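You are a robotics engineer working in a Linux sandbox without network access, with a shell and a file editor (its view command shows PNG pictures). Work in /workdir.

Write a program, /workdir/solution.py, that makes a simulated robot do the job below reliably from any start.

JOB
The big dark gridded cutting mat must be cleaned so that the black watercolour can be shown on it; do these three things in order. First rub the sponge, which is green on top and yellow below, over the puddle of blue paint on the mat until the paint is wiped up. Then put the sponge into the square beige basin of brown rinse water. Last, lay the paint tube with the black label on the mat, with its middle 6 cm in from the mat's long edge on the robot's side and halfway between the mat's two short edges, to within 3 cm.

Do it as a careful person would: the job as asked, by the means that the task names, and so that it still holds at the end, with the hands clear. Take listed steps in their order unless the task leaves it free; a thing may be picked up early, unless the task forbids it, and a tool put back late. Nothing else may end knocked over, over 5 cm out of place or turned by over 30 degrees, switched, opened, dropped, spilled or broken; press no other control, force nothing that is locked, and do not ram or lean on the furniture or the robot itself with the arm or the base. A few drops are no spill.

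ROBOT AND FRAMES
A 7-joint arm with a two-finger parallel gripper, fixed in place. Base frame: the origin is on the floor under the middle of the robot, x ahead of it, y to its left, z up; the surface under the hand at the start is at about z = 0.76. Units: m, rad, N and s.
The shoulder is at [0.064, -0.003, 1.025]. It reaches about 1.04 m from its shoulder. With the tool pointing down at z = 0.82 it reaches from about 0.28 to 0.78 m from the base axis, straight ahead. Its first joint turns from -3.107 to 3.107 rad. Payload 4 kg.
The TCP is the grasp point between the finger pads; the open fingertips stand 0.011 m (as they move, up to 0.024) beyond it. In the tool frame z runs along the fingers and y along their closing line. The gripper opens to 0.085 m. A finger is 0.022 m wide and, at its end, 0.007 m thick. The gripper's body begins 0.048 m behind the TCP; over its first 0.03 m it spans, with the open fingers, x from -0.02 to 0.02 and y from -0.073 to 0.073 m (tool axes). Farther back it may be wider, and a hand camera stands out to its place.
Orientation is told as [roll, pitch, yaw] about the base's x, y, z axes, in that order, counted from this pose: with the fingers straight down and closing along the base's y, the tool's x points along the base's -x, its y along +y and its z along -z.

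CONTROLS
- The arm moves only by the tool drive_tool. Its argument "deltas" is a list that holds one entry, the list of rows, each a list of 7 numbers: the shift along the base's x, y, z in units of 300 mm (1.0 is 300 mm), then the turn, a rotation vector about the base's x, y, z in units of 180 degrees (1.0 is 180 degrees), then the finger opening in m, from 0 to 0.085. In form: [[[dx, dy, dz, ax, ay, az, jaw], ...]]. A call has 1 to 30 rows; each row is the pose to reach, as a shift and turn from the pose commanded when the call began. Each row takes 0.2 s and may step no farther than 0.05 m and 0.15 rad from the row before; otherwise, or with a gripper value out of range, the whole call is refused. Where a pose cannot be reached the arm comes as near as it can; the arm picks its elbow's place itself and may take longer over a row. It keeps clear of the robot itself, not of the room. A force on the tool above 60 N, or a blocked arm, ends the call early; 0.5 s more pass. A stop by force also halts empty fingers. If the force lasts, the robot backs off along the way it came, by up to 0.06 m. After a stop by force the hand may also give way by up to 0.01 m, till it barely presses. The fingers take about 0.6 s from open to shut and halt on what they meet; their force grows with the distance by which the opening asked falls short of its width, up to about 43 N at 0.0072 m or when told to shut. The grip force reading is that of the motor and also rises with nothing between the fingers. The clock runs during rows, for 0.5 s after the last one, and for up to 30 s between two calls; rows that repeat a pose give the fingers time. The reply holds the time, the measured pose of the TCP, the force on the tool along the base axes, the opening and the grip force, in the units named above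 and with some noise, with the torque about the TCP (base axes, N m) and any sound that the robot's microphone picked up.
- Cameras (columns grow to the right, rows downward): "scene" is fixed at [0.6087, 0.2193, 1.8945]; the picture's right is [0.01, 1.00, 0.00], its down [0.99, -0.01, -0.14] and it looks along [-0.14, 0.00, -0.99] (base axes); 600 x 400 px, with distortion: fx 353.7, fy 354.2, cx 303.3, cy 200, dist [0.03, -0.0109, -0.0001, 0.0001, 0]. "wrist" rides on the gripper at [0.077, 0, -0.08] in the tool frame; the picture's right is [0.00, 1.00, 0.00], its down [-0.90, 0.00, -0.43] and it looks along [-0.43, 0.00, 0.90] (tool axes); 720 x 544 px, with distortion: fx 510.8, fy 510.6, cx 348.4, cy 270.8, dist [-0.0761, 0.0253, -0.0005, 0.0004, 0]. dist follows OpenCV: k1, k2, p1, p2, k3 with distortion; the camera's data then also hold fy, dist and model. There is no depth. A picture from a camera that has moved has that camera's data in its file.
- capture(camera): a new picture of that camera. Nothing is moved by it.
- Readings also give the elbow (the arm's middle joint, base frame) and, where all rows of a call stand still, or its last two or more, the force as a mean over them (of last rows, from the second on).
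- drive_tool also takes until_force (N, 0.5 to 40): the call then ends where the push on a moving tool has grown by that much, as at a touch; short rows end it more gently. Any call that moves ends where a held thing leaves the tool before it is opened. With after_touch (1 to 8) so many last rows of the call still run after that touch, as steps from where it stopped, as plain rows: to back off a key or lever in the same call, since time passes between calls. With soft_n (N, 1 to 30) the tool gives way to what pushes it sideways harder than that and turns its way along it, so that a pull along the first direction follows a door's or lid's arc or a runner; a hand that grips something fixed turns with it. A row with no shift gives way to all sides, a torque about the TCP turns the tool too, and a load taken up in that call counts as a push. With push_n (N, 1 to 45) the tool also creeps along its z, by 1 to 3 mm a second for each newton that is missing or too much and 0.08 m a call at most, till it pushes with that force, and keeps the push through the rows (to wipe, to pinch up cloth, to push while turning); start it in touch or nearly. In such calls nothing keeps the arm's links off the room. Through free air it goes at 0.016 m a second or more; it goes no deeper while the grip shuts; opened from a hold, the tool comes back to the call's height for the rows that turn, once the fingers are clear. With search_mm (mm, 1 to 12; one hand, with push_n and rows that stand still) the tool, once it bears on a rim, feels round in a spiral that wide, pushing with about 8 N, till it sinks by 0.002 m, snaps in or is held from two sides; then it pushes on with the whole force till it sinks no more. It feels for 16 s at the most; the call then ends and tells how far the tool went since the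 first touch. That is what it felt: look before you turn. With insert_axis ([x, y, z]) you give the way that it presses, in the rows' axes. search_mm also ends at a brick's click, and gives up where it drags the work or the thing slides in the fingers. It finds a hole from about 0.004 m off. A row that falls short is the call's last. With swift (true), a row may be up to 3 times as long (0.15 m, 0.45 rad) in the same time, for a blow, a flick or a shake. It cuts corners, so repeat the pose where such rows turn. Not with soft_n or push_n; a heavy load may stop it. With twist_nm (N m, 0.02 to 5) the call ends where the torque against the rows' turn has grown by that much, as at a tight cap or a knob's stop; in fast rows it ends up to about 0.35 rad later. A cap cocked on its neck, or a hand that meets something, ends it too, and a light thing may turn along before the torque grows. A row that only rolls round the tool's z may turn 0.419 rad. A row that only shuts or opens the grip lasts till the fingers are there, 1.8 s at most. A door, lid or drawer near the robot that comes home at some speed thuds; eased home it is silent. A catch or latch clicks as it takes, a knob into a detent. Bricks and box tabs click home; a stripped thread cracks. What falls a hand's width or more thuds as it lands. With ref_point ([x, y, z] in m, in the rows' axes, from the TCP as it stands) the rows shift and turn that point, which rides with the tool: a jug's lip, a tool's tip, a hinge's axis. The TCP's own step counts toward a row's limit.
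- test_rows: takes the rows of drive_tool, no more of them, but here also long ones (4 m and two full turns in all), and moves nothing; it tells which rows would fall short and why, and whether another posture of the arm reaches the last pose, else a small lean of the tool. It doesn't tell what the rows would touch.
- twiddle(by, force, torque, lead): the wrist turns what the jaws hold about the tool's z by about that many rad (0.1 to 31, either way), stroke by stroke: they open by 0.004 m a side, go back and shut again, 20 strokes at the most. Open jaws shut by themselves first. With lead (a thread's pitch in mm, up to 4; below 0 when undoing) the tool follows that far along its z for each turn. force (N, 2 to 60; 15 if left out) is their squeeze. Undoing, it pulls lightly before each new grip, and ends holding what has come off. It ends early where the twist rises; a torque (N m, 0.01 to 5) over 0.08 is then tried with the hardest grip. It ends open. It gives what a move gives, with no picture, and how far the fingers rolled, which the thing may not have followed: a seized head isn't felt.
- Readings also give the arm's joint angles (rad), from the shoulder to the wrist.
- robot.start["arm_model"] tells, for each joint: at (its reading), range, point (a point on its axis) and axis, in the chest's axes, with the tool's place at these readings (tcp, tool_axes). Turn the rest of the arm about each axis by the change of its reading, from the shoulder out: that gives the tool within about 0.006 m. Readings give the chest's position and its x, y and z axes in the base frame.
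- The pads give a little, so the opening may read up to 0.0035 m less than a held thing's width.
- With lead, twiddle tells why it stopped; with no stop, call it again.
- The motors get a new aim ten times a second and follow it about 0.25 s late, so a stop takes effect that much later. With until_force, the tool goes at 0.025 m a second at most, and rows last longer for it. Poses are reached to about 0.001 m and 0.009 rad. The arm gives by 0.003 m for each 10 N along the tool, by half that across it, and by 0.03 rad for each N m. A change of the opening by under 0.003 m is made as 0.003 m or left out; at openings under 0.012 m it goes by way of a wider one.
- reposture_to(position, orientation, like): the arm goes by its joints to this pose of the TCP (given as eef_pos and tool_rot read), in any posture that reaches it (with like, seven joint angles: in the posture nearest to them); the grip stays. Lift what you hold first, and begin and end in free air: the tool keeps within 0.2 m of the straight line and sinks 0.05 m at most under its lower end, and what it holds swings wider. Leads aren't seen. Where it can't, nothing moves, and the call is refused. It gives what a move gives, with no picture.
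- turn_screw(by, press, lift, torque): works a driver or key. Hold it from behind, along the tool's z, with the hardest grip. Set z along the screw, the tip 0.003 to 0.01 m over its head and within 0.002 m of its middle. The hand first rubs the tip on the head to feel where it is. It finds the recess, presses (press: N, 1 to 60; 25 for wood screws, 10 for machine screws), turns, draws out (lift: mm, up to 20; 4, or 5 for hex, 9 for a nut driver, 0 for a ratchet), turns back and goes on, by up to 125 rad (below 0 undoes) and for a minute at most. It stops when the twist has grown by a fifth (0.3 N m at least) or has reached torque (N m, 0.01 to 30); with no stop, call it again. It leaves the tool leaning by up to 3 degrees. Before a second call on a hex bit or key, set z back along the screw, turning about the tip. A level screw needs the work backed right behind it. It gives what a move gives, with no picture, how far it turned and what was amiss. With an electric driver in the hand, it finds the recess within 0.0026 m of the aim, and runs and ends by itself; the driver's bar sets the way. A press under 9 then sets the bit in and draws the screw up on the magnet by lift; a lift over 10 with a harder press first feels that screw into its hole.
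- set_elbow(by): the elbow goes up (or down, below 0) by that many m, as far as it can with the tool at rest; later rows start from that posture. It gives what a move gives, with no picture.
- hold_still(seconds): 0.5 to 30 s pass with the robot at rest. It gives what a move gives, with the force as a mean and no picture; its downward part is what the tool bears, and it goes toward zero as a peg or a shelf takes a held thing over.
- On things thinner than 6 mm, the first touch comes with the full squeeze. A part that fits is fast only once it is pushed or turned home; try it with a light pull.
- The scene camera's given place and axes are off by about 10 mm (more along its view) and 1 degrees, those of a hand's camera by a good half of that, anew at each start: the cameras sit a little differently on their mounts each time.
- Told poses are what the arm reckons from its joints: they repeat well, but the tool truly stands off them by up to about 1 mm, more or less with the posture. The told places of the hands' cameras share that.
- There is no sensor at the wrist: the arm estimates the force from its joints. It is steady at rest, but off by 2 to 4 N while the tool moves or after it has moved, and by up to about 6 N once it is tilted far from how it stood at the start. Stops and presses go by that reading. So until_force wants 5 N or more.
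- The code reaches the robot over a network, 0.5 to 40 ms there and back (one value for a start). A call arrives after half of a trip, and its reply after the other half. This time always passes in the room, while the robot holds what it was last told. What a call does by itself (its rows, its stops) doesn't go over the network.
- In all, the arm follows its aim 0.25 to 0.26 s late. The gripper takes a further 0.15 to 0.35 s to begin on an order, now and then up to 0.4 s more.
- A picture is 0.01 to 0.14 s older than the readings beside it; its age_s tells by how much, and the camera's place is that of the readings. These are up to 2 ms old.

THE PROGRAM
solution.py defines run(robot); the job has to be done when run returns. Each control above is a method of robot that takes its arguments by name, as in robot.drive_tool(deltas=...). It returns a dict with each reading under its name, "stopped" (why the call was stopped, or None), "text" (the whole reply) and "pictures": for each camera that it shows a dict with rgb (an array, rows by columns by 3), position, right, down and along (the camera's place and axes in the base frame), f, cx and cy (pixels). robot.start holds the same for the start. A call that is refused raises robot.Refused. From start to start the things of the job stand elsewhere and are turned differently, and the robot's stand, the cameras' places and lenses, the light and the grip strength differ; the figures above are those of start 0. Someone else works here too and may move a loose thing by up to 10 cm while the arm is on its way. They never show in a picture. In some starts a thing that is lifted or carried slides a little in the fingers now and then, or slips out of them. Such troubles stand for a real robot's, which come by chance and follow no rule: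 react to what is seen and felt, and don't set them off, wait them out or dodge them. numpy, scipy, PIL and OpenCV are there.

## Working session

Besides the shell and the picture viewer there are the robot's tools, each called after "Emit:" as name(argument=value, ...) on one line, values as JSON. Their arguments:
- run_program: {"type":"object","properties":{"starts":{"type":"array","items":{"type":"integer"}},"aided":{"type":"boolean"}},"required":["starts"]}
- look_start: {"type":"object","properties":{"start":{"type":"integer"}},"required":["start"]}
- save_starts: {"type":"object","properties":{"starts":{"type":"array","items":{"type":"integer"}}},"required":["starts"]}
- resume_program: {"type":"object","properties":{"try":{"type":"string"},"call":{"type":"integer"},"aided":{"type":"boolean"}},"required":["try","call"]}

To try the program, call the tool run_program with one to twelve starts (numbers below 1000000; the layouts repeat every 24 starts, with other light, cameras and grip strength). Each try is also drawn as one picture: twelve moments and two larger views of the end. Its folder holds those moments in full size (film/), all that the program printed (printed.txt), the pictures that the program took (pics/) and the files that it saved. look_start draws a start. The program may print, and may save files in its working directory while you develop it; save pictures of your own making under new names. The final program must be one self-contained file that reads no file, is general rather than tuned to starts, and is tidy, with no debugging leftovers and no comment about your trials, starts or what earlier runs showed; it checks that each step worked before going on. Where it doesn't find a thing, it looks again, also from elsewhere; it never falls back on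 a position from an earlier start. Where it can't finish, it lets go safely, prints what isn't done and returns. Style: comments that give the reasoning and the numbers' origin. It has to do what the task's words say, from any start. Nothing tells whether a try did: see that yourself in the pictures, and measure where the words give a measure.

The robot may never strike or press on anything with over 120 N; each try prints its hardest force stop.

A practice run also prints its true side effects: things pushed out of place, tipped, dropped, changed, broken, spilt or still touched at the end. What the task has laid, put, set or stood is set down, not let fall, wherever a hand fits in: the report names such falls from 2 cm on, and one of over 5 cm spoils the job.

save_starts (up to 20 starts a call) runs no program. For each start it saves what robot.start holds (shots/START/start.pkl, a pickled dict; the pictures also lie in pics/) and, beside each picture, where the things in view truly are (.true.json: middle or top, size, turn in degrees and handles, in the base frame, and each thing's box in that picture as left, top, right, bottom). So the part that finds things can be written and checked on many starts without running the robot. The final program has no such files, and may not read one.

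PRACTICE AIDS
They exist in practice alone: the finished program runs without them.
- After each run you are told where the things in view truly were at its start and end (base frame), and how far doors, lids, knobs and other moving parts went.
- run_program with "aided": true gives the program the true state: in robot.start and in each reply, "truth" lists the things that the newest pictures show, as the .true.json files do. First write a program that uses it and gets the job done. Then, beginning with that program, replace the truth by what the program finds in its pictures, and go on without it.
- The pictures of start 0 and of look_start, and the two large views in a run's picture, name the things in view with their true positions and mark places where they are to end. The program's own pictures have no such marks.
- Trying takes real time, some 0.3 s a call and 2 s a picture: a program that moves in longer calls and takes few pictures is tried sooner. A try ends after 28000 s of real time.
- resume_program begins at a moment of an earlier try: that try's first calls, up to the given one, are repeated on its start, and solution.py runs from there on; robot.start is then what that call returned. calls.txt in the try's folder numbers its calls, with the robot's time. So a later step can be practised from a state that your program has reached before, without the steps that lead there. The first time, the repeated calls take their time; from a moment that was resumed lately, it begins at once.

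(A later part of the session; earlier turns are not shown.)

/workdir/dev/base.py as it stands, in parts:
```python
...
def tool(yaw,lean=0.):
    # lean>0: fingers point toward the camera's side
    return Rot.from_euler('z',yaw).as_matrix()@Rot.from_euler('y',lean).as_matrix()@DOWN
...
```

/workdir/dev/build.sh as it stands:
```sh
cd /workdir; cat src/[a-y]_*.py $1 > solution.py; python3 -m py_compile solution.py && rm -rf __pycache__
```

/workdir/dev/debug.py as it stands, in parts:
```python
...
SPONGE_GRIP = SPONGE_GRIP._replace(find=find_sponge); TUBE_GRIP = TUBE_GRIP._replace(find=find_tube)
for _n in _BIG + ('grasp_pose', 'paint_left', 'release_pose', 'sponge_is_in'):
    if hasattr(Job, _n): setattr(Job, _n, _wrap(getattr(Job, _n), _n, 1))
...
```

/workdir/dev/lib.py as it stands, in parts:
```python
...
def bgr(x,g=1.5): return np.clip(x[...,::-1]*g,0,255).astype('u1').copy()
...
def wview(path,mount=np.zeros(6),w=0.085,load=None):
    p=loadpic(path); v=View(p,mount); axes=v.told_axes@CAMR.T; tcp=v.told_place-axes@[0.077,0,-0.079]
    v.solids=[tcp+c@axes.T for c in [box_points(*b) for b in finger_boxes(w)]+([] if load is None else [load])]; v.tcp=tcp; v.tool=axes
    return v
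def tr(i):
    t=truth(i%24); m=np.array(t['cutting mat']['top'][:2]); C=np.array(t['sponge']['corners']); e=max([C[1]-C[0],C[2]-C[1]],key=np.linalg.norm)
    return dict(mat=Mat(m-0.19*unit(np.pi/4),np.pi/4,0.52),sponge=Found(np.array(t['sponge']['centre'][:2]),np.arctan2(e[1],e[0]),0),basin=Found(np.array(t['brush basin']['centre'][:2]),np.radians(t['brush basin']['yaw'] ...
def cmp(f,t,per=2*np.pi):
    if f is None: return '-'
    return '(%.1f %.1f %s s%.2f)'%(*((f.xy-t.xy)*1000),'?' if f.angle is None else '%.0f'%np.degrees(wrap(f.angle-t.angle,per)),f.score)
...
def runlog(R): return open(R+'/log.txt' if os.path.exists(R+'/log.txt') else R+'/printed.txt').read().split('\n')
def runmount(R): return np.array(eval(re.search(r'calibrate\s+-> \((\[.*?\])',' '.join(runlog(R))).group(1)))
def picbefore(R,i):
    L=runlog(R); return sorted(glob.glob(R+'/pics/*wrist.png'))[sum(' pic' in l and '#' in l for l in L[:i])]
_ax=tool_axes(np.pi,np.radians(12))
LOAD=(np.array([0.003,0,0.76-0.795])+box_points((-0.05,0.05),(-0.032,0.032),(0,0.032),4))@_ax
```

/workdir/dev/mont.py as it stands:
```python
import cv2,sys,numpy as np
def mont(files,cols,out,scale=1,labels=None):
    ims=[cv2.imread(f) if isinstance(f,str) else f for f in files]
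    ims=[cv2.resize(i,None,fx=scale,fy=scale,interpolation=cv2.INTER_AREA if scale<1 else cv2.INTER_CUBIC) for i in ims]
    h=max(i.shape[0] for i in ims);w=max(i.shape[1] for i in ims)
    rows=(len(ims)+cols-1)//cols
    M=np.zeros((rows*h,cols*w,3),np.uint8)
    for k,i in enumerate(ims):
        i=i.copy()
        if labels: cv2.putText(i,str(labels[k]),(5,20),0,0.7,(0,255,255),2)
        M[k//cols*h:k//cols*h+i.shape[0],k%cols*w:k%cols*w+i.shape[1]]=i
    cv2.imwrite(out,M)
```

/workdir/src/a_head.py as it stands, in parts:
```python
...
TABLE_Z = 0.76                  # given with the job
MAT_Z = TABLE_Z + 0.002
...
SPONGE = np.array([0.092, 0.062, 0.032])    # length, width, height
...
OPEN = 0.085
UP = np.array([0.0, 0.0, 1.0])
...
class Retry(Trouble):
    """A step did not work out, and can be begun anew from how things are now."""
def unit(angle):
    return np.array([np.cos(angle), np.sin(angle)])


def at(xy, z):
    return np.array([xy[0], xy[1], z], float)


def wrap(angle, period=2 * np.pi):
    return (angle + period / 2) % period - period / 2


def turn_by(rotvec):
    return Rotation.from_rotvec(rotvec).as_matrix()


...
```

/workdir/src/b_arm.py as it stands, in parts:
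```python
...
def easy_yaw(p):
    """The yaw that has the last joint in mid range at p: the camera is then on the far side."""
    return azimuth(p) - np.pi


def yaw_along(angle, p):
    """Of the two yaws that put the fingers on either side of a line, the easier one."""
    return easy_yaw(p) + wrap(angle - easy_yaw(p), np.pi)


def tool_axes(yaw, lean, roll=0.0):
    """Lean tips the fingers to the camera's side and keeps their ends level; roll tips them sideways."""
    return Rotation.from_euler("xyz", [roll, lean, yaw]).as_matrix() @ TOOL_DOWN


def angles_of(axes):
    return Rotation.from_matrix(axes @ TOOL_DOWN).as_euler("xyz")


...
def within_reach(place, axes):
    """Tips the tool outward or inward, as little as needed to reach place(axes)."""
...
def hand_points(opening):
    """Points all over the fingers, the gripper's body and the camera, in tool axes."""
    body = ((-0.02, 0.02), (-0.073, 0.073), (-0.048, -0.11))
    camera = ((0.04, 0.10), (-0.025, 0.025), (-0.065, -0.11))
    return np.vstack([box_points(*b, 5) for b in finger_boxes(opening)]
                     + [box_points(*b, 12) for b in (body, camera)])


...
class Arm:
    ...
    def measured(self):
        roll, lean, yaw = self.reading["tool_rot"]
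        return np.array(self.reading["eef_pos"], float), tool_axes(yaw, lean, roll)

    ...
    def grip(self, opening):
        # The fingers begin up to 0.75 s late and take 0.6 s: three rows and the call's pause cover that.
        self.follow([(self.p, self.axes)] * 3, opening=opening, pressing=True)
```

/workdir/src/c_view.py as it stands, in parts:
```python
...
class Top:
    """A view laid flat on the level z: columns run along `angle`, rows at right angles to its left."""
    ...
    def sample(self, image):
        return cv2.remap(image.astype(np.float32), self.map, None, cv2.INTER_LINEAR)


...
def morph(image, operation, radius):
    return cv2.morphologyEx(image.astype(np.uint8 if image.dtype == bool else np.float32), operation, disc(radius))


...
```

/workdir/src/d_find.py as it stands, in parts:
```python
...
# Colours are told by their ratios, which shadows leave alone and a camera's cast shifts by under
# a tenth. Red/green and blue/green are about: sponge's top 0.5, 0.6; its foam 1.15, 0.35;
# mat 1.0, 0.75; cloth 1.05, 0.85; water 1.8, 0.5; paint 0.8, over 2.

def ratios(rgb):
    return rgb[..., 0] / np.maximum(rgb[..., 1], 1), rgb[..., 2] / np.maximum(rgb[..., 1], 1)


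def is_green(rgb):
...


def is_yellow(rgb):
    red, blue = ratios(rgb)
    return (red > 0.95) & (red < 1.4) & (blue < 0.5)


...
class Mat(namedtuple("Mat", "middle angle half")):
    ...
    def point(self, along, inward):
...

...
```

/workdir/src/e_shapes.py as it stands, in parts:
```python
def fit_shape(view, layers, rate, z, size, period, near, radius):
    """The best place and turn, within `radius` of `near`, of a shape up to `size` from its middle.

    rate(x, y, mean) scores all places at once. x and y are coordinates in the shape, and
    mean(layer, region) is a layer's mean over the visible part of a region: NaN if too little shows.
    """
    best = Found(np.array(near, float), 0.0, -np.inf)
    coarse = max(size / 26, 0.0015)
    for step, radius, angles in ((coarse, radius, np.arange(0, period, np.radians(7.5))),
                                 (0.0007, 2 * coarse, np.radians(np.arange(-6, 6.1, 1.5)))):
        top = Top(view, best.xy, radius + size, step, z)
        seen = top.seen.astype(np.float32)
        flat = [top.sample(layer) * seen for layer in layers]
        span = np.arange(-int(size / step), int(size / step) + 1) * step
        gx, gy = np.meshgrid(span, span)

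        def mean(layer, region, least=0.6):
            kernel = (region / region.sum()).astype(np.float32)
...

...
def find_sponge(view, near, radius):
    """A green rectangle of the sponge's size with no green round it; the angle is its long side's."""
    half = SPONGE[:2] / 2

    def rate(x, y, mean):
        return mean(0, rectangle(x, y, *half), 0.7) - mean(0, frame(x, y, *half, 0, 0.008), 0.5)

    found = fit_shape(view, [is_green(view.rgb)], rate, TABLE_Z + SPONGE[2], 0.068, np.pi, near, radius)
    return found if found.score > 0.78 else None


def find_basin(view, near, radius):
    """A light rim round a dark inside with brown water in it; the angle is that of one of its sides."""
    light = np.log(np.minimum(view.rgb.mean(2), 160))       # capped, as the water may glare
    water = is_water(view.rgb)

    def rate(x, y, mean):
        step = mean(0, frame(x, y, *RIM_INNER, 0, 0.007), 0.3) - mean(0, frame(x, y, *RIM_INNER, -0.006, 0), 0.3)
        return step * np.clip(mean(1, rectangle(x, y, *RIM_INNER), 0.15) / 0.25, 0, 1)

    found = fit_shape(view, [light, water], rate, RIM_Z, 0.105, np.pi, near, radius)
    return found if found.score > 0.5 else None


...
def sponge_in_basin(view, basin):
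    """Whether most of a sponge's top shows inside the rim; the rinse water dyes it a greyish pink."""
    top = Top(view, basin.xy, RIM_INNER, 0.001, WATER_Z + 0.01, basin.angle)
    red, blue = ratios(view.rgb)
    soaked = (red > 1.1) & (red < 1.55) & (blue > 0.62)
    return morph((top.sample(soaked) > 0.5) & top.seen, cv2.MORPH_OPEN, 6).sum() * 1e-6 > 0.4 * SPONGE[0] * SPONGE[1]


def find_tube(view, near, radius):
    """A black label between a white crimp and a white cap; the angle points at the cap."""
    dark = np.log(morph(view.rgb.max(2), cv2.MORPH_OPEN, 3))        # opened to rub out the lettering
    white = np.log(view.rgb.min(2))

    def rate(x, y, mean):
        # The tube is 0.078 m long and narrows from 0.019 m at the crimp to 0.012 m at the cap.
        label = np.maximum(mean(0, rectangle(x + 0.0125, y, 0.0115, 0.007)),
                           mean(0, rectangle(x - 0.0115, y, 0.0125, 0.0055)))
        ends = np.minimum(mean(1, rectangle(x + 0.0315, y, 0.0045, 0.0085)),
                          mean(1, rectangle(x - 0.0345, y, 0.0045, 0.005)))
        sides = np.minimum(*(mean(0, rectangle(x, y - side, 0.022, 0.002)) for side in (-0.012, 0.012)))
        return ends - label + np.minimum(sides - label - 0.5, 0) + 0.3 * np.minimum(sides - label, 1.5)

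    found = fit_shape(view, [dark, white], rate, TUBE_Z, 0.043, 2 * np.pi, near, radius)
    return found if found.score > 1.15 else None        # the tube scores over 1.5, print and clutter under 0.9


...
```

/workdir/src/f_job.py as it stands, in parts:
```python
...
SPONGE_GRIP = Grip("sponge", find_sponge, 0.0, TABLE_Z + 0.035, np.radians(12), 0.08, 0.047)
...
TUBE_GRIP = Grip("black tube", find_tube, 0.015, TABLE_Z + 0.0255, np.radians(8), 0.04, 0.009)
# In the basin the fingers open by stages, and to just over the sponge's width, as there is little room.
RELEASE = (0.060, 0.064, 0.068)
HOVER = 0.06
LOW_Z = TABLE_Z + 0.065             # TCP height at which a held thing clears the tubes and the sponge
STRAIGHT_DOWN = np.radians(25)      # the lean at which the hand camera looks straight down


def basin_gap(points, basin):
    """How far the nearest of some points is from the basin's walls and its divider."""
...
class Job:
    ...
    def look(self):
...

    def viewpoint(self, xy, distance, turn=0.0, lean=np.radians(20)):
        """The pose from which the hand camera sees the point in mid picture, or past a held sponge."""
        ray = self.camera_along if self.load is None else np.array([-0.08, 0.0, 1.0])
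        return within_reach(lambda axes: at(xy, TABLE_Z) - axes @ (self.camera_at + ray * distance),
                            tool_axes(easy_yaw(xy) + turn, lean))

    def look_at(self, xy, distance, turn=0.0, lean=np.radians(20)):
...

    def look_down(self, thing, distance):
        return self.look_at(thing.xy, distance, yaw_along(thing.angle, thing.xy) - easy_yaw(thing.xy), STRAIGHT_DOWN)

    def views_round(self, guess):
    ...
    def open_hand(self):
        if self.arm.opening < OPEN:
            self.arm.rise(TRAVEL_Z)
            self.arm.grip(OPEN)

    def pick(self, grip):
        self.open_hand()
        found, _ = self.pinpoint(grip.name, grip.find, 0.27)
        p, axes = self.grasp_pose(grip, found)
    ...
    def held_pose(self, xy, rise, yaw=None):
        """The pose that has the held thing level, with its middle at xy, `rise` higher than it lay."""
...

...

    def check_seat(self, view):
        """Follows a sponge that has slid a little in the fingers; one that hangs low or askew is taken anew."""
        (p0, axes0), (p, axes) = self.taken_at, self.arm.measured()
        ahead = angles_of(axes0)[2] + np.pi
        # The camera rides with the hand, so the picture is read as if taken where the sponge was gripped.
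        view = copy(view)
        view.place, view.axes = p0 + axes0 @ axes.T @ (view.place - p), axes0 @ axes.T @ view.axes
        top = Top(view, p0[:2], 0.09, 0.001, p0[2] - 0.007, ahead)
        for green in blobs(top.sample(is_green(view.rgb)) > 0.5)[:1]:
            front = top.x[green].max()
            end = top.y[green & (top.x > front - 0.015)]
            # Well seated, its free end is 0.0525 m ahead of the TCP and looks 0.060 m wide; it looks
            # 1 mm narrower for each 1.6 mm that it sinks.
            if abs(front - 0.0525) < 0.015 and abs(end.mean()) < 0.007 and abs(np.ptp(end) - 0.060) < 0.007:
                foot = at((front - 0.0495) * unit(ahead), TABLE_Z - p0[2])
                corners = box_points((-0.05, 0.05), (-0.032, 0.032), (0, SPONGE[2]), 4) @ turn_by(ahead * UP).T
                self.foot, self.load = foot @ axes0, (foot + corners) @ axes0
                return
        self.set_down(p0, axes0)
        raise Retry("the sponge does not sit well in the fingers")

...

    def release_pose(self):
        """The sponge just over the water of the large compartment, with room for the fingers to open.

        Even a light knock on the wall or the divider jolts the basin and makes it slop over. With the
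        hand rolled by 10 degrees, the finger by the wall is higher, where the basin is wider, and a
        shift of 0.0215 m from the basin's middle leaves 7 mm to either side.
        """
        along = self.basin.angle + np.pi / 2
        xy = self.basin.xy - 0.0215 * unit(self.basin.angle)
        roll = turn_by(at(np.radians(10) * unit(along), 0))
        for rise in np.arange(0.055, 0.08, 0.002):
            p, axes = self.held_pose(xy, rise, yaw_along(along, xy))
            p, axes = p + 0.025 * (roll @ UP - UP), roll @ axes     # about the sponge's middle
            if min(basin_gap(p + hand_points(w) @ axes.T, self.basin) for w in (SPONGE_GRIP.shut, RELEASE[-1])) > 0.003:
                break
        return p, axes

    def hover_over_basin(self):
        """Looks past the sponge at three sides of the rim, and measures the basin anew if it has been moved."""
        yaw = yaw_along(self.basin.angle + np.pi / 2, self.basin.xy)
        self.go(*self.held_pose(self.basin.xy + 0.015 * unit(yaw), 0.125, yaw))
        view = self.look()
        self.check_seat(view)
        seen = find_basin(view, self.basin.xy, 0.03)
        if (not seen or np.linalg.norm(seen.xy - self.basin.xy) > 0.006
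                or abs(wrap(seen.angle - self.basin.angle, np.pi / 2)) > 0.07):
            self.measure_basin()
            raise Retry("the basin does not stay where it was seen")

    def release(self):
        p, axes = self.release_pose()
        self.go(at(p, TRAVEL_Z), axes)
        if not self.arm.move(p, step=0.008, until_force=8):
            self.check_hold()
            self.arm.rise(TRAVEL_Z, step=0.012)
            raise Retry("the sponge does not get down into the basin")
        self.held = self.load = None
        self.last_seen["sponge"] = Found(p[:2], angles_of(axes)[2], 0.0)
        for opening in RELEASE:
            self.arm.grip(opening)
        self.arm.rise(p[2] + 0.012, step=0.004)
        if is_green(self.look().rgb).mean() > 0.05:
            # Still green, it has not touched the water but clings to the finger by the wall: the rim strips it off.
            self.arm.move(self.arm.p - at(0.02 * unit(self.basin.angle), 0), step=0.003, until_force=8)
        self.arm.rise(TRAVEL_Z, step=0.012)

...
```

View /workdir/dev/m1.png

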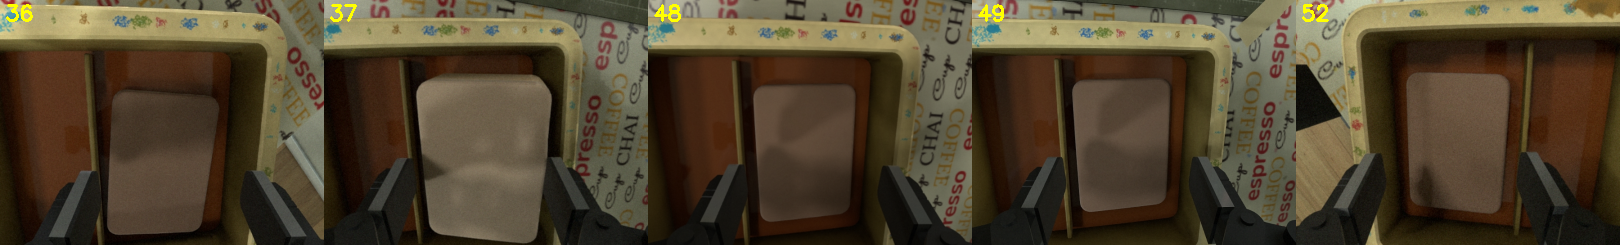

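```bash
cd /workdir && python3 - <<'P'
def rep(a,b):
    global s
    assert s.count(a)==1,(a,s.count(a)); s=s.replace(a,b)
p='src/e_shapes.py'; s=open(p).read()
rep('def fit_shape(view, layers, rate, z, size, period, near, radius):','def fit_shape(view, layers, rate, z, size, turns, near, radius):')
rep("((coarse, radius, np.arange(0, period, np.radians(7.5))),\n                                 (0.0007,","((coarse, radius, turns), (0.0007,")
rep('0.068, np.pi, near','0.068, HALF_TURN, near')
rep('def find_basin(view, near, radius):','def find_basin(view, near, radius, turns=HALF_TURN):')
rep('0.105, np.pi, near','0.105, turns, near')
rep('0.043, 2 * np.pi, near','0.043, FULL_TURN, near')
rep('''    red, blue = ratios(view.rgb)
    soaked = (red > 1.1) & (red < 1.55) & (blue > 0.62)
    return morph((top.sample(soaked) > 0.5) & top.seen, cv2.MORPH_OPEN, 6).sum() * 1e-6 > 0.4 * SPONGE[0] * SPONGE[1]
''','''    soaked = morph((top.sample(is_soaked(view.rgb)) > 0.5) & top.seen, cv2.MORPH_OPEN, 6)
    return soaked.sum() * 1e-6 > 0.3 * SPONGE[0] * SPONGE[1]
''')
rep('"""Whether most of a sponge\'s top shows inside the rim; the rinse water dyes it a greyish pink."""','"""Whether a wet sponge shows inside the rim; even on end it shows a third of its top\'s area."""')
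s='''FULL_TURN = np.radians(np.arange(0, 360, 7.5))
HALF_TURN = FULL_TURN[:24]


'''+s
open(p,'w').write(s)
p='src/d_find.py'; s=open(p).read()
rep('''def is_yellow(rgb):
    red, blue = ratios(rgb)
    return (red > 0.95) & (red < 1.4) & (blue < 0.5)
''','''def is_soaked(rgb):
    red, blue = ratios(rgb)
    return (red > 1.1) & (red < 1.55) & (blue > 0.62)
''')
rep('''# a tenth. Red/green and blue/green are about: sponge's top 0.5, 0.6; its foam 1.15, 0.35;
# mat 1.0, 0.75; cloth 1.05, 0.85; water 1.8, 0.5; paint 0.8, over 2.''','''# a tenth. Red/green and blue/green are about: sponge's top 0.5, 0.6; the sponge once the rinse
# water has dyed it 1.3, 0.8; mat 1.0, 0.75; cloth 1.05, 0.85; water 1.8, 0.5; paint 0.8, over 2.''')
open(p,'w').write(s)
p='src/f_job.py'; s=open(p).read()
rep('''# In the basin the fingers open by stages, and to just over the sponge's width, as there is little room.
RELEASE = (0.060, 0.064, 0.068)
''','')
rep('''STRAIGHT_DOWN = np.radians(25)      # the lean at which the hand camera looks straight down
''','')
rep('''    def viewpoint(self, xy, distance, turn=0.0, lean=np.radians(20)):
        """The pose from which the hand camera sees the point in mid picture, or past a held sponge."""
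        ray = self.camera_along if self.load is None else np.array([-0.08, 0.0, 1.0])
        return within_reach(lambda axes: at(xy, TABLE_Z) - axes @ (self.camera_at + ray * distance),
''','''    def sight(self):
        """The hand camera's ray, in tool axes, through the middle of the picture or of the strip above a held sponge."""
        return self.camera_along if self.load is None else np.array([-0.1, 0.0, 1.0])

    def viewpoint(self, xy, distance, turn=0.0, lean=np.radians(20)):
        return within_reach(lambda axes: at(xy, TABLE_Z) - axes @ (self.camera_at + self.sight() * distance),
''')
rep('''        return self.look_at(thing.xy, distance, yaw_along(thing.angle, thing.xy) - easy_yaw(thing.xy), STRAIGHT_DOWN)
''','''        turn = yaw_along(thing.angle, thing.xy) - easy_yaw(thing.xy)
        return self.look_at(thing.xy, distance, turn, np.arcsin(-self.sight()[0]))
''')
rep('''    def check_seat(self, view):
        """Follows a sponge that has slid a little in the fingers; one that hangs low or askew is taken anew."""
        (p0, axes0), (p, axes) = self.taken_at, self.arm.measured()
        ahead = angles_of(axes0)[2] + np.pi
        # The camera rides with the hand, so the picture is read as if taken where the sponge was gripped.
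        view = copy(view)
        view.place, view.axes = p0 + axes0 @ axes.T @ (view.place - p), axes0 @ axes.T @ view.axes
        top = Top(view, p0[:2], 0.09, 0.001, p0[2] - 0.007, ahead)
''','''    def in_hand(self, view):
        """The view laid on the top of a sponge in the fingers, with x ahead of the TCP."""
        (p0, axes0), (p, axes) = self.taken_at, self.arm.measured()
        # The camera rides with the hand, so the picture is read as if taken where the sponge was gripped.
        view = copy(view)
        view.place, view.axes = p0 + axes0 @ axes.T @ (view.place - p), axes0 @ axes.T @ view.axes
        return Top(view, p0[:2], 0.09, 0.001, p0[2] - 0.007, angles_of(axes0)[2] + np.pi)

    def check_seat(self, view):
        """Follows a sponge that has slid a little in the fingers; one that hangs low or askew is taken anew."""
        p0, axes0 = self.taken_at
        ahead = angles_of(axes0)[2] + np.pi
        top = self.in_hand(view)
''')
a=s.index('    def release_pose(self):'); b=s.index('    def hover_over_basin')
s=s[:a]+'''    def release_pose(self):
        """The sponge about 1 cm over the water of the large compartment, with room for the fingers to open.

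        The hand does not fit in, and even a light knock on the wall or the divider makes the basin slop
        over. Rolled by 10 degrees, one finger opens just over the rim and the other over the divider.
        """
        along = self.basin.angle + np.pi / 2
        xy = self.basin.xy - 0.0235 * unit(self.basin.angle)        # 8 mm clear of the divider, 10 mm of the wall
        roll = turn_by(at(np.radians(10) * unit(along), 0))
        for rise in np.arange(0.058, 0.08, 0.001):
            p, axes = self.held_pose(xy, rise, yaw_along(along, xy))
            p, axes = p + 0.025 * (roll @ UP - UP), roll @ axes     # about the sponge's middle
            openings = np.linspace(SPONGE_GRIP.shut, OPEN, 6)
            if min(basin_gap(p + hand_points(opening) @ axes.T, self.basin) for opening in openings) > 0.003:
                break
        return p, axes

'''+s[b:]
rep("seen = find_basin(view, self.basin.xy, 0.03)","seen = find_basin(view, self.basin.xy, 0.03, np.array([self.basin.angle]))")
rep('''        if (not seen or np.linalg.norm(seen.xy - self.basin.xy) > 0.006
                or abs(wrap(seen.angle - self.basin.angle, np.pi / 2)) > 0.07):
''','''        if not seen or np.linalg.norm(seen.xy - self.basin.xy) > 0.005 or abs(seen.angle - self.basin.angle) > 0.07:
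''')
rep('''        for opening in RELEASE:
            self.arm.grip(opening)
        self.arm.rise(p[2] + 0.012, step=0.004)
        if is_green(self.look().rgb).mean() > 0.05:
            # Still green, it has not touched the water but clings to the finger by the wall: the rim strips it off.
''','''        self.arm.grip(OPEN)
        self.arm.rise(p[2] + 0.012, step=0.004)
        if self.sponge_clings():
            # It hangs on a fingertip: the rim strips it off.
''')
rep('''    def release(self):
''','''    def sponge_clings(self):
        """At the fingers the sponge looks 0.06 m wide, afloat only 0.04 m."""
        view = self.look()
        top = self.in_hand(view)
        sponge = top.sample(is_green(view.rgb) | is_soaked(view.rgb))
        return sponge[(abs(top.x - 0.02) < 0.01) & (abs(top.y) < 0.036)].mean() * 0.072 > 0.05

    def release(self):
''')
open(p,'w').write(s)
p='dev/debug.py'; s=open(p).read()
rep("'release_pose', 'sponge_is_in')","'release_pose', 'sponge_is_in', 'sponge_clings')")
open(p,'w').write(s)
P
cd dev; python3 - <<'P'
from lib import *
def hand(view):
    axes0=tool_axes(np.pi,np.radians(12)); p0=np.array([0,0,0.795])
    view.place, view.axes = p0 + axes0 @ view.tool.T @ (view.place - view.tcp), axes0 @ view.tool.T @ view.axes
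    view.solids=()
    top=Top(view,np.zeros(2),0.09,0.001,0.788,0.0)
    sponge = top.sample(is_green(view.rgb) | is_soaked(view.rgb))
    return sponge[(abs(top.x - 0.02) < 0.01) & (abs(top.y) < 0.036)].mean() * 0.072
for s in (35,36,37,48,49,50,51,52):
    R='/workdir/runs/023_start%d'%s; L=runlog(R); m=runmount(R); t=tr(s)['basin']
    k=[i for i,l in enumerate(L) if 'find_basin' in l and ' 0.0300' in l][0]
    v=wview(picbefore(R,k),m,0.048,LOAD)
    print(s,cmp(find_basin(v,t.xy,0.03,np.array([t.angle])),t),end=' ')
    if s==35: print(); continue
    k=[i for i,l in enumerate(L) if 'sponge_in_basin' in l][0]
    j=[i for i,l in enumerate(L[:k]) if ' pic' in l and '#' in l][-2]
    print('%.3f'%hand(wview(picbefore(R,j+1),m)))
P
cd ..; sh dev/build.sh dev/debug.py
```

```text
35 (-0.7 -0.7 0 s1.03) 
36 (-1.4 0.0 0 s1.24) 0.046
37 (-0.7 0.0 0 s1.09) 0.061
48 (0.0 -0.7 0 s1.12) 0.046
49 (-1.4 1.4 0 s1.08) 0.048
50 (0.0 0.7 0 s1.02) 0.057
51 (-1.4 -0.7 0 s1.05) 0.066
52 (0.0 -1.4 0 s1.10) 0.046
```

```bash
cd /workdir && python3 - <<'P'
def rep(a,b):
    global s
    assert s.count(a)==1,(a,s.count(a)); s=s.replace(a,b)
p='src/f_job.py'; s=open(p).read()
rep('afloat only 0.04 m."""','afloat only 0.046 m."""')
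rep('* 0.072 > 0.05','* 0.072 > 0.053')
rep('''            raise Retry("the basin does not stay where it was seen")
''','''            raise Retry("the basin does not stay where it was seen")
        self.basin = seen
''')
open(p,'w').write(s)
P
sh dev/build.sh dev/debug.py; python3 -c "print(500016%24,1008%24)"
```

```text
0 0
```

Emit:
run_program(starts=[1008,1009,1010,1011,1012,1013,500022,500023,500024,500025,500026,500027])

```text
start 1008: the program ran to its end; ended at 109 s after 63 calls; force stops 0; side effects: none; picture: runs/026_start1008/film.png
truly, at the start (base frame, m): sponge middle [0.403, 0.352, 0.776]; brush basin middle [0.493, 0.179, 0.8], turned 140.0 degrees; black paint tube middle [0.316, 0.429, 0.764], turned -45.0 degrees; cutting mat top [0.601, 0.531, 0.762], turned -45.0 degrees; tube cap middle [0.341, 0.455, 0.768], turned -45.0 degrees; white paint tube middle [0.249, 0.507, 0.764], turned -25.0 degrees; tube cap middle [0.264, 0.54, 0.768], turned -25.0 degrees
truly, at the end (base frame, m): sponge middle [0.509, 0.166, 0.79]; brush basin middle [0.493, 0.179, 0.8], turned 140.0 degrees; black paint tube middle [0.506, 0.435, 0.766], turned -47.0 degrees; cutting mat top [0.601, 0.531, 0.762], turned -45.0 degrees; tube cap middle [0.533, 0.459, 0.77], turned -47.0 degrees; tube cap middle [0.264, 0.54, 0.768], turned -25.0 degrees; white paint tube middle [0.249, 0.507, 0.764], turned -25.0 degrees; dotted tape strip middle [0.802, 0.586, 0.762], turned -45.0 degrees; watercolour set lid middle [0.82, 0.219, 0.779], turned to -0.0 degrees (shut 0.0, open 184.0); pocket watercolour set middle [0.82, 0.22, 0.768], turned -41.0 degrees
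truly, parts that move: watercolour set lid turns from 0 (shut) to 184 (open) degrees: -0 at the start, -0 to -0 on the way, -0 at the end
Done: paint wiped up, sponge in the basin, black tube on the mat.

start 1009: the program ran to its end; ended at 126 s after 72 calls; force stops 0; side effects: none; picture: runs/026_start1009/film.png
truly, at the start (base frame, m): sponge middle [0.561, 0.299, 0.776]; brush basin middle [0.704, 0.145, 0.8], turned 137.0 degrees; black paint tube middle [0.387, 0.5, 0.764], turned -45.0 degrees; cutting mat top [0.672, 0.601, 0.762], turned -45.0 degrees
truly, at the end (base frame, m): sponge middle [0.717, 0.13, 0.79]; brush basin middle [0.704, 0.145, 0.8], turned 137.0 degrees; black paint tube middle [0.575, 0.506, 0.766], turned -46.0 degrees; cutting mat top [0.672, 0.601, 0.762], turned -45.0 degrees; tube cap middle [0.601, 0.531, 0.77], turned -46.0 degrees; white paint tube middle [0.319, 0.578, 0.764], turned -25.0 degrees; dotted tape patch middle [0.797, 0.75, 0.762], turned -45.0 degrees; dotted tape strip middle [0.873, 0.657, 0.762], turned -45.0 degrees; watercolour set lid middle [0.891, 0.29, 0.779], turned to -0.0 degrees (shut 0.0, open 184.0); pocket watercolour set middle [0.891, 0.29, 0.768], turned -41.0 degrees
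truly, parts that move: watercolour set lid turns from 0 (shut) to 184 (open) degrees: -0 at the start, -0 to -0 on the way, -0 at the end
retry: wipe paint is left on the mat
Done: paint wiped up, sponge in the basin, black tube on the mat.

start 1010: the program ran to its end; ended at 132 s after 69 calls; force stops 0; side effects: none; picture: runs/026_start1010/film.png
truly, at the start (base frame, m): sponge middle [0.42, 0.275, 0.776]; brush basin middle [0.757, 0.08, 0.8], turned 61.0 degrees; black paint tube middle [0.387, 0.5, 0.764], turned -45.0 degrees; cutting mat top [0.672, 0.601, 0.762], turned -45.0 degrees
truly, at the end (base frame, m): sponge middle [0.746, 0.062, 0.79]; brush basin middle [0.757, 0.08, 0.8], turned 61.0 degrees; black paint tube middle [0.576, 0.506, 0.766], turned -47.0 degrees; cutting mat top [0.672, 0.601, 0.762], turned -45.0 degrees; tube cap middle [0.602, 0.53, 0.77], turned -47.0 degrees; white paint tube middle [0.319, 0.578, 0.764], turned -25.0 degrees; dotted tape patch middle [0.797, 0.75, 0.762], turned -45.0 degrees; dotted tape strip middle [0.873, 0.657, 0.762], turned -45.0 degrees; watercolour set lid middle [0.891, 0.29, 0.779], turned to -0.0 degrees (shut 0.0, open 184.0); pocket watercolour set middle [0.891, 0.29, 0.768], turned -41.0 degrees
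truly, parts that move: watercolour set lid turns from 0 (shut) to 184 (open) degrees: -0 at the start, -0 to -0 on the way, -0 at the end
Done: paint wiped up, sponge in the basin, black tube on the mat.

start 1011: the program ran to its end; ended at 111 s after 63 calls; force stops 0; side effects: none; picture: runs/026_start1011/film.png
truly, at the start (base frame, m): sponge middle [0.544, 0.296, 0.776]; brush basin middle [0.675, 0.145, 0.8], turned -20.0 degrees; black paint tube middle [0.387, 0.5, 0.764], turned -45.0 degrees; cutting mat top [0.672, 0.601, 0.762], turned -45.0 degrees; tube cap middle [0.412, 0.526, 0.768], turned -45.0 degrees; white paint tube middle [0.319, 0.578, 0.764], turned -25.0 degrees
truly, at the end (base frame, m): sponge middle [0.654, 0.152, 0.79]; brush basin middle [0.675, 0.145, 0.8], turned -20.0 degrees; black paint tube middle [0.575, 0.505, 0.766], turned -47.0 degrees; cutting mat top [0.672, 0.601, 0.762], turned -45.0 degrees; tube cap middle [0.602, 0.53, 0.77], turned -47.0 degrees; white paint tube middle [0.319, 0.578, 0.764], turned -25.0 degrees; dotted tape patch middle [0.797, 0.75, 0.762], turned -45.0 degrees; dotted tape strip middle [0.873, 0.657, 0.762], turned -45.0 degrees; watercolour set lid middle [0.891, 0.29, 0.779], turned to -0.0 degrees (shut 0.0, open 184.0); pocket watercolour set middle [0.891, 0.29, 0.768], turned -41.0 degrees
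truly, parts that move: watercolour set lid turns from 0 (shut) to 184 (open) degrees: -0 at the start, -0 to -0 on the way, -0 at the end
Done: paint wiped up, sponge in the basin, black tube on the mat.

start 1012: the program ran to its end; ended at 113 s after 63 calls; force stops 0; side effects: none; picture: runs/026_start1012/film.png
truly, at the start (base frame, m): sponge middle [0.325, 0.323, 0.776]; brush basin middle [0.493, 0.128, 0.8], turned 12.0 degrees; black paint tube middle [0.316, 0.429, 0.764], turned -45.0 degrees; cutting mat top [0.601, 0.531, 0.762], turned -45.0 degrees
truly, at the end (base frame, m): sponge middle [0.472, 0.124, 0.79]; brush basin middle [0.493, 0.128, 0.8], turned 12.0 degrees; black paint tube middle [0.505, 0.433, 0.766], turned -46.0 degrees; cutting mat top [0.601, 0.531, 0.762], turned -45.0 degrees; tube cap middle [0.531, 0.459, 0.77], turned -46.0 degrees; tube cap middle [0.264, 0.54, 0.768], turned -25.0 degrees; white paint tube middle [0.249, 0.507, 0.764], turned -25.0 degrees; dotted tape patch middle [0.726, 0.679, 0.762], turned -45.0 degrees; dotted tape strip middle [0.802, 0.586, 0.762], turned -45.0 degrees; watercolour set lid middle [0.82, 0.219, 0.779], turned to -0.0 degrees (shut 0.0, open 184.0); pocket watercolour set middle [0.82, 0.22, 0.768], turned -41.0 degrees
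truly, parts that move: watercolour set lid turns from 0 (shut) to 184 (open) degrees: -0 at the start, -0 to -0 on the way, -0 at the end
Done: paint wiped up, sponge in the basin, black tube on the mat.

start 1013: the program ran to its end; ended at 116 s after 63 calls; force stops 0; side effects: none; picture: runs/026_start1013/film.png
truly, at the start (base frame, m): sponge middle [0.464, 0.289, 0.776]; brush basin middle [0.591, 0.075, 0.8], turned 70.0 degrees; black paint tube middle [0.351, 0.394, 0.764], turned -45.0 degrees; cutting mat top [0.636, 0.495, 0.762], turned -45.0 degrees
truly, at the end (base frame, m): sponge middle [0.585, 0.055, 0.79]; brush basin middle [0.591, 0.075, 0.8], turned 70.0 degrees; black paint tube middle [0.541, 0.399, 0.766], turned -50.0 degrees; cutting mat top [0.636, 0.495, 0.762], turned -45.0 degrees; tube cap middle [0.568, 0.422, 0.77], turned -50.0 degrees; tube cap middle [0.299, 0.505, 0.768], turned -25.0 degrees; white paint tube middle [0.284, 0.472, 0.764], turned -25.0 degrees; dotted tape patch middle [0.762, 0.644, 0.762], turned -45.0 degrees; dotted tape strip middle [0.838, 0.551, 0.762], turned -45.0 degrees; watercolour set lid middle [0.855, 0.184, 0.779], turned to -0.0 degrees (shut 0.0, open 184.0)
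truly, parts that move: watercolour set lid turns from 0 (shut) to 184 (open) degrees: -0 at the start, -0 to -0 on the way, -0 at the end
Done: paint wiped up, sponge in the basin, black tube on the mat.

start 500022: the program ran to its end; ended at 121 s after 63 calls; force stops 0; side effects: none; picture: runs/026_start500022/film.png
truly, at the start (base frame, m): sponge middle [0.368, 0.22, 0.776]; brush basin middle [0.576, 0.211, 0.8], turned 44.0 degrees; black paint tube middle [0.387, 0.429, 0.764], turned -45.0 degrees; cutting mat top [0.672, 0.531, 0.762], turned -45.0 degrees
truly, at the end (base frame, m): sponge middle [0.559, 0.197, 0.79]; brush basin middle [0.576, 0.211, 0.8], turned 44.0 degrees; black paint tube middle [0.576, 0.436, 0.766], turned -51.0 degrees; cutting mat top [0.672, 0.531, 0.762], turned -45.0 degrees; tube cap middle [0.604, 0.458, 0.77], turned -51.0 degrees; tube cap middle [0.335, 0.54, 0.768], turned -25.0 degrees; white paint tube middle [0.32, 0.507, 0.764], turned -25.0 degrees; dotted tape patch middle [0.797, 0.679, 0.762], turned -45.0 degrees; dotted tape strip middle [0.873, 0.586, 0.762], turned -45.0 degrees; watercolour set lid middle [0.891, 0.219, 0.779], turned to -0.0 degrees (shut 0.0, open 184.0); pocket watercolour set middle [0.891, 0.22, 0.768], turned -41.0 degrees
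truly, parts that move: watercolour set lid turns from 0 (shut) to 184 (open) degrees: -0 at the start, -0 to -0 on the way, -0 at the end
Done: paint wiped up, sponge in the basin, black tube on the mat.

start 500023: the program ran to its end; ended at 129 s after 72 calls; force stops 0; side effects: none; picture: runs/026_start500023/film.png
truly, at the start (base frame, m): sponge middle [0.249, 0.303, 0.776]; brush basin middle [0.61, 0.083, 0.8], turned -93.0 degrees; black paint tube middle [0.316, 0.429, 0.764], turned -45.0 degrees; cutting mat top [0.601, 0.531, 0.762], turned -45.0 degrees; tube cap middle [0.341, 0.455, 0.768], turned -45.0 degrees
truly, at the end (base frame, m): sponge middle [0.609, 0.105, 0.79]; brush basin middle [0.61, 0.083, 0.8], turned -93.0 degrees; black paint tube middle [0.506, 0.434, 0.766], turned -47.0 degrees; cutting mat top [0.601, 0.531, 0.762], turned -45.0 degrees; tube cap middle [0.532, 0.458, 0.77], turned -47.0 degrees; tube cap middle [0.264, 0.54, 0.768], turned -25.0 degrees; white paint tube middle [0.249, 0.507, 0.764], turned -25.0 degrees; dotted tape strip middle [0.802, 0.586, 0.762], turned -45.0 degrees; watercolour set lid middle [0.82, 0.219, 0.779], turned to -0.0 degrees (shut 0.0, open 184.0); pocket watercolour set middle [0.82, 0.22, 0.768], turned -41.0 degrees
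truly, parts that move: watercolour set lid turns from 0 (shut) to 184 (open) degrees: -0 at the start, -0 to -0 on the way, -0 at the end
retry: wipe paint is left on the mat
Done: paint wiped up, sponge in the basin, black tube on the mat.

start 500024: the program ran to its end; ended at 120 s after 63 calls; force stops 0; side effects: none; picture: runs/026_start500024/film.png
truly, at the start (base frame, m): sponge middle [0.435, 0.36, 0.776]; brush basin middle [0.506, 0.06, 0.8], turned -151.0 degrees; black paint tube middle [0.316, 0.429, 0.764], turned -45.0 degrees; cutting mat top [0.601, 0.531, 0.762], turned -45.0 degrees
truly, at the end (base frame, m): sponge middle [0.525, 0.073, 0.79]; brush basin middle [0.506, 0.06, 0.8], turned -151.0 degrees; black paint tube middle [0.505, 0.435, 0.766], turned -47.0 degrees; cutting mat top [0.601, 0.531, 0.762], turned -45.0 degrees; tube cap middle [0.532, 0.459, 0.77], turned -47.0 degrees; white paint tube middle [0.249, 0.507, 0.764], turned -25.0 degrees; dotted tape patch middle [0.726, 0.679, 0.762], turned -45.0 degrees; dotted tape strip middle [0.802, 0.586, 0.762], turned -45.0 degrees; watercolour set lid middle [0.82, 0.219, 0.779], turned to -0.0 degrees (shut 0.0, open 184.0)
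truly, parts that move: watercolour set lid turns from 0 (shut) to 184 (open) degrees: -0 at the start, -0 to -0 on the way, -0 at the end
Done: paint wiped up, sponge in the basin, black tube on the mat.

start 500025: the program ran to its end; ended at 107 s after 63 calls; force stops 0; side effects: none; picture: runs/026_start500025/film.png
truly, at the start (base frame, m): sponge middle [0.538, 0.313, 0.776]; brush basin middle [0.681, 0.169, 0.8], turned -132.0 degrees; black paint tube middle [0.351, 0.535, 0.764], turned -45.0 degrees; cutting mat top [0.636, 0.637, 0.762], turned -45.0 degrees
truly, at the end (base frame, m): sponge middle [0.695, 0.188, 0.791]; brush basin middle [0.681, 0.169, 0.8], turned -132.0 degrees; black paint tube middle [0.538, 0.539, 0.766], turned -41.0 degrees; cutting mat top [0.636, 0.637, 0.762], turned -45.0 degrees; tube cap middle [0.562, 0.566, 0.77], turned -41.0 degrees; white paint tube middle [0.284, 0.614, 0.764], turned -25.0 degrees; dotted tape patch middle [0.762, 0.785, 0.762], turned -45.0 degrees; dotted tape strip middle [0.838, 0.692, 0.762], turned -45.0 degrees; watercolour set lid middle [0.855, 0.325, 0.779], turned to -0.0 degrees (shut 0.0, open 184.0)
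truly, parts that move: watercolour set lid turns from 0 (shut) to 184 (open) degrees: -0 at the start, -0 to -0 on the way, -0 at the end
Done: paint wiped up, sponge in the basin, black tube on the mat.

start 500026: the program ran to its end; ended at 124 s after 72 calls; force stops 0; side effects: none; picture: runs/026_start500026/film.png
truly, at the start (base frame, m): sponge middle [0.245, 0.283, 0.776]; brush basin middle [0.651, -0.015, 0.8], turned 123.0 degrees; black paint tube middle [0.316, 0.429, 0.764], turned -45.0 degrees; cutting mat top [0.601, 0.531, 0.762], turned -45.0 degrees
truly, at the end (base frame, m): sponge middle [0.658, -0.035, 0.789]; brush basin middle [0.651, -0.015, 0.8], turned 123.0 degrees; black paint tube middle [0.505, 0.434, 0.766], turned -47.0 degrees; cutting mat top [0.601, 0.531, 0.762], turned -45.0 degrees; tube cap middle [0.531, 0.458, 0.77], turned -47.0 degrees; tube cap middle [0.264, 0.54, 0.768], turned -25.0 degrees; white paint tube middle [0.249, 0.507, 0.764], turned -25.0 degrees; dotted tape strip middle [0.802, 0.586, 0.762], turned -45.0 degrees; watercolour set lid middle [0.82, 0.219, 0.779], turned to -0.0 degrees (shut 0.0, open 184.0); pocket watercolour set middle [0.82, 0.22, 0.768], turned -41.0 degrees
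truly, parts that move: watercolour set lid turns from 0 (shut) to 184 (open) degrees: -0 at the start, -0 to -0 on the way, -0 at the end
retry: wipe paint is left on the mat
Done: paint wiped up, sponge in the basin, black tube on the mat.

start 500027: the program ran to its end; ended at 112 s after 65 calls; force stops 0; side effects: none; picture: runs/026_start500027/film.png
truly, at the start (base frame, m): sponge middle [0.216, 0.317, 0.776]; brush basin middle [0.531, 0.144, 0.8], turned 176.0 degrees; black paint tube middle [0.281, 0.465, 0.764], turned -45.0 degrees; cutting mat top [0.565, 0.566, 0.762], turned -45.0 degrees
truly, at the end (base frame, m): sponge middle [0.553, 0.143, 0.79]; brush basin middle [0.531, 0.144, 0.8], turned 176.0 degrees; black paint tube middle [0.468, 0.469, 0.766], turned -41.0 degrees; cutting mat top [0.565, 0.566, 0.762], turned -45.0 degrees; tube cap middle [0.492, 0.496, 0.77], turned -41.0 degrees; tube cap middle [0.229, 0.575, 0.768], turned -25.0 degrees; white paint tube middle [0.213, 0.543, 0.764], turned -25.0 degrees; dotted tape patch middle [0.691, 0.714, 0.762], turned -45.0 degrees; dotted tape strip middle [0.767, 0.621, 0.762], turned -45.0 degrees; watercolour set lid middle [0.784, 0.255, 0.779], turned to -0.0 degrees (shut 0.0, open 184.0); pocket watercolour set middle [0.785, 0.255, 0.768], turned -41.0 degrees
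truly, parts that move: watercolour set lid turns from 0 (shut) to 184 (open) degrees: -0 at the start, -0 to -0 on the way, -0 at the end
Done: paint wiped up, sponge in the basin, black tube on the mat.
```

```bash
cd /workdir && for R in runs/026*; do echo -n "${R##*start} "; grep -h "seat foot" $R/log.txt | sed 's/.*foot \[\([-0-9]*\),.*/\1/' | tr '\n' ' '; grep -hE "paint_left|sponge_clings|STOP|SOUND" $R/log.txt | cut -c1-70 | sed 's/  */ /g; s/\[0.[0-9]s\]//' | tr '\n' '|'; echo; done; sed -n '/> wipe/,$p' runs/026_start1010/log.txt | grep -E "find_|seek|pick" | cut -c1-150;  sed -n '/> wipe/,$p' runs/026_start500027/log.txt | grep -E "find_|seek|pick" | cut -c1-150; head -40 runs/026_start1010/log.txt | cut -c1-130
```

```text
1008 -5 -5 -4 -5 -4  paint_left -> [] | sponge_clings -> False |
1009 -4 -3 -3 -3 -3 -3 -4 -3  paint_left -> arr(7, 2) | paint_left -> [] | sponge_clings -> False |
1010 -4 -4 -4 -4 -4  paint_left -> [] | sponge_clings -> False |
1011 -5 -6 -5 -5 -5  paint_left -> [[0.4673, 0.5844]] | sponge_clings -> False |
1012 -6 -5 -6 -5 -6  paint_left -> [] | sponge_clings -> False |
1013 -5 -5 -5 -5 -5  paint_left -> [] | sponge_clings -> False |
500022 -4 -3 -3 -4 -4  paint_left -> [] | sponge_clings -> False |
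500023 -4 -4 -4 -4 -4 -4 -4 -4  paint_left -> arr(5, 2) | paint_left -> [] | sponge_clings -> False |
500024 -5 -5 -5 -5 -5  paint_left -> [] | sponge_clings -> False |
500025 -6 -6 -6 -6 -6  paint_left -> [] | sponge_clings -> False |
500026 -4 -3 -3 -3 -3 -2 -3 -3  paint_left -> arr(8, 2) | paint_left -> [] | sponge_clings -> False |
500027 -5 -4 -5 -5 -5  paint_left -> [] | sponge_clings -> False |
  > pick sponge
    find_sponge [0.4197, 0.2754] 0.0500 -> F(0.4197 0.2747 78 s0.91)  [0.3s]
    find_sponge [0.4197, 0.2747] 0.0150 -> F(0.4197 0.2754 78 s0.92)  [0.4s]
  find_basin [0.757, 0.0805] 0.0300 [1.0734] -> F(0.7570 0.0805 61 s0.98)  [1.2s]
  > pick black tube
    find_tube [0.3881, 0.5005] 0.0500 -> F(0.3881 0.5007 48 s2.12)  [1.1s]
    find_tube [0.3881, 0.5007] 0.0150 -> F(0.3864 0.4998 45 s2.13)  [0.6s]
  find_tube [0.577, 0.5062] 0.0500 -> F(0.5770 0.5062 45 s1.90)  [1.5s]
  > pick sponge
    find_sponge [0.2182, 0.3173] 0.0500 -> F(0.2162 0.3166 27 s0.92)  [0.4s]
    find_sponge [0.2162, 0.3166] 0.0150 -> F(0.2162 0.3173 27 s0.91)  [0.4s]
  find_basin [0.5317, 0.1441] 0.0300 [3.0892] -> F(0.5310 0.1434 177 s1.07)  [1.1s]
  > pick black tube
    find_tube [0.2843, 0.4635] 0.0500 -> F(0.2824 0.4661 48 s1.72)  [1.4s]
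    find_tube [0.2824, 0.4661] 0.0150 -> F(0.2808 0.4651 45 s1.79)  [1.1s]
  find_tube [0.4703, 0.4713] 0.0500 -> F(0.4700 0.4677 51 s1.44)  [0.9s]
#0 start t0 [0.3746, 0.0393, 1.1503] F[0.0, 0.0, 0.0] w0.0852/0.1
> survey 
  rough_mat  -> Mat(0.5302 0.5032 44.32 h0.475)  [1.6s]
  #1 repos t9 [0.4875, 0.4615, 1.1371] F[0.8, 1.2, -0.4] w0.0852/0.1
  #2 drive(1) t10 [0.4872, 0.4617, 1.1371] F[0.6, 1.5, -0.8] w0.0852/0.0
  #3 pic
  #4 drive(6) t12 [0.6248, 0.2898, 1.117] F[-0.5, 3.7, -1.1] w0.0852/0.0
  #5 pic
  #6 drive(7) t14 [0.4546, 0.4691, 1.016] F[0.9, 1.0, -0.5] w0.0852/0.1
  #7 pic
  #8 drive(11) t16 [0.4097, 0.4487, 0.9159] F[-0.8, 1.2, -2.0] w0.0852/0.0
  #9 pic
  #10 drive(12) t19 [0.3508, 0.5832, 1.056] F[0.5, 0.7, -1.8] w0.0852/0.1
  #11 pic
  calibrate  -> ([0.0037, -0.0027, -0.0046, 0.0027, -0.0008, -0.007], 778)  [2.6s]
  #12 drive(10) t25 [0.1985, 0.8273, 1.0623] F[-1.0, 0.4, -3.8] w0.0852/0.0
  #13 pic
  #14 drive(24) t30 [0.8651, 0.1705, 1.0648] F[0.2, 3.5, -1.6] w0.0852/0.2
  #15 pic
  find_sponge [0.4923, 0.4591] 0.2200 -> F(0.4197 0.2754 78 s0.93)  [0.6s]
  find_basin [0.4923, 0.4591] 0.2200 -> None  [1.2s]
  find_basin [0.6292, 0.2881] 0.2200 -> None  [1.3s]
  find_basin [0.4333, 0.4709] 0.2200 -> None  [1.4s]
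  find_basin [0.4359, 0.4754] 0.2200 -> None  [1.3s]
  find_basin [0.3771, 0.5656] 0.2200 -> None  [1.4s]
  find_tube [0.4923, 0.4591] 0.2200 -> F(0.3881 0.5005 50 s1.89)  [6.8s]
  find_puddle  -> arr(2198, 2)  [0.1s]
  > measure_basin 
    > seek basin 
      #16 drive(14) t48 [0.3904, 0.4608, 1.0972] F[-0.1, 0.9, -2.6] w0.0852/0.1
      #17 pic
      find_basin [0.398, 0.4635] 0.2000 -> None  [1.2s]
      #18 drive(7) t51 [0.5667, 0.285, 1.0976] F[0.9, 0.9, -1.7] w0.0852/0.0
      #19 pic
      find_basin [0.5733, 0.2856] 0.2000 -> None  [1.2s]
      #20 drive(7) t55 [0.7433, 0.1097, 1.0961] F[0.8, 2.2, -1.5] w0.0852/0.1
      #21 pic
      find_basin [0.7489, 0.1054] 0.2000 -> F(0.7577 0.0805 61 s0.99)  [0.8s]
    seek  -> F(0.7577 0.0805 61 s0.99)  [3.4s]
    #22 drive(8) t58 [0.7401, 0.0495, 1.0149] F[0.1, 1.2, -1.9] w0.0852/0.1
```

```bash
cd /workdir/dev && cat > t_paint.py <<'P'
from lib import *
ims=[];lab=[]
for R in sys.argv[1:]:
    R=glob.glob('/workdir/runs/'+R)[0]; L=runlog(R); m=runmount(R); s=int(R.split('start')[-1]); mat=tr(s)['mat']
    F=sorted(glob.glob(R+'/pics/*wrist.png')); c=mat.point(0.11,0.05)
    def flat(f):
        v=wview(f,m); return bgr(Top(v,c,0.07,0.0005,MAT_Z,np.pi/4).sample(v.rgb),2.0)
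    ims.append(flat(F[4])); lab.append(str(s))
    for k in [i for i,l in enumerate(L) if 'paint_left' in l][:1]:
        j=[i for i,l in enumerate(L[:k]) if ' pic' in l and '#' in l][-2:]
        for i in j: ims.append(flat(picbefore(R,i+1))); lab.append('after 1')
    ims.append(flat(F[-1])); lab.append('end')
mont(ims,4,'m1.png',1.0,lab)
P
python3 t_paint.py 026_start1009 026_start500023 026_start500026
```

```text
(no output)
```

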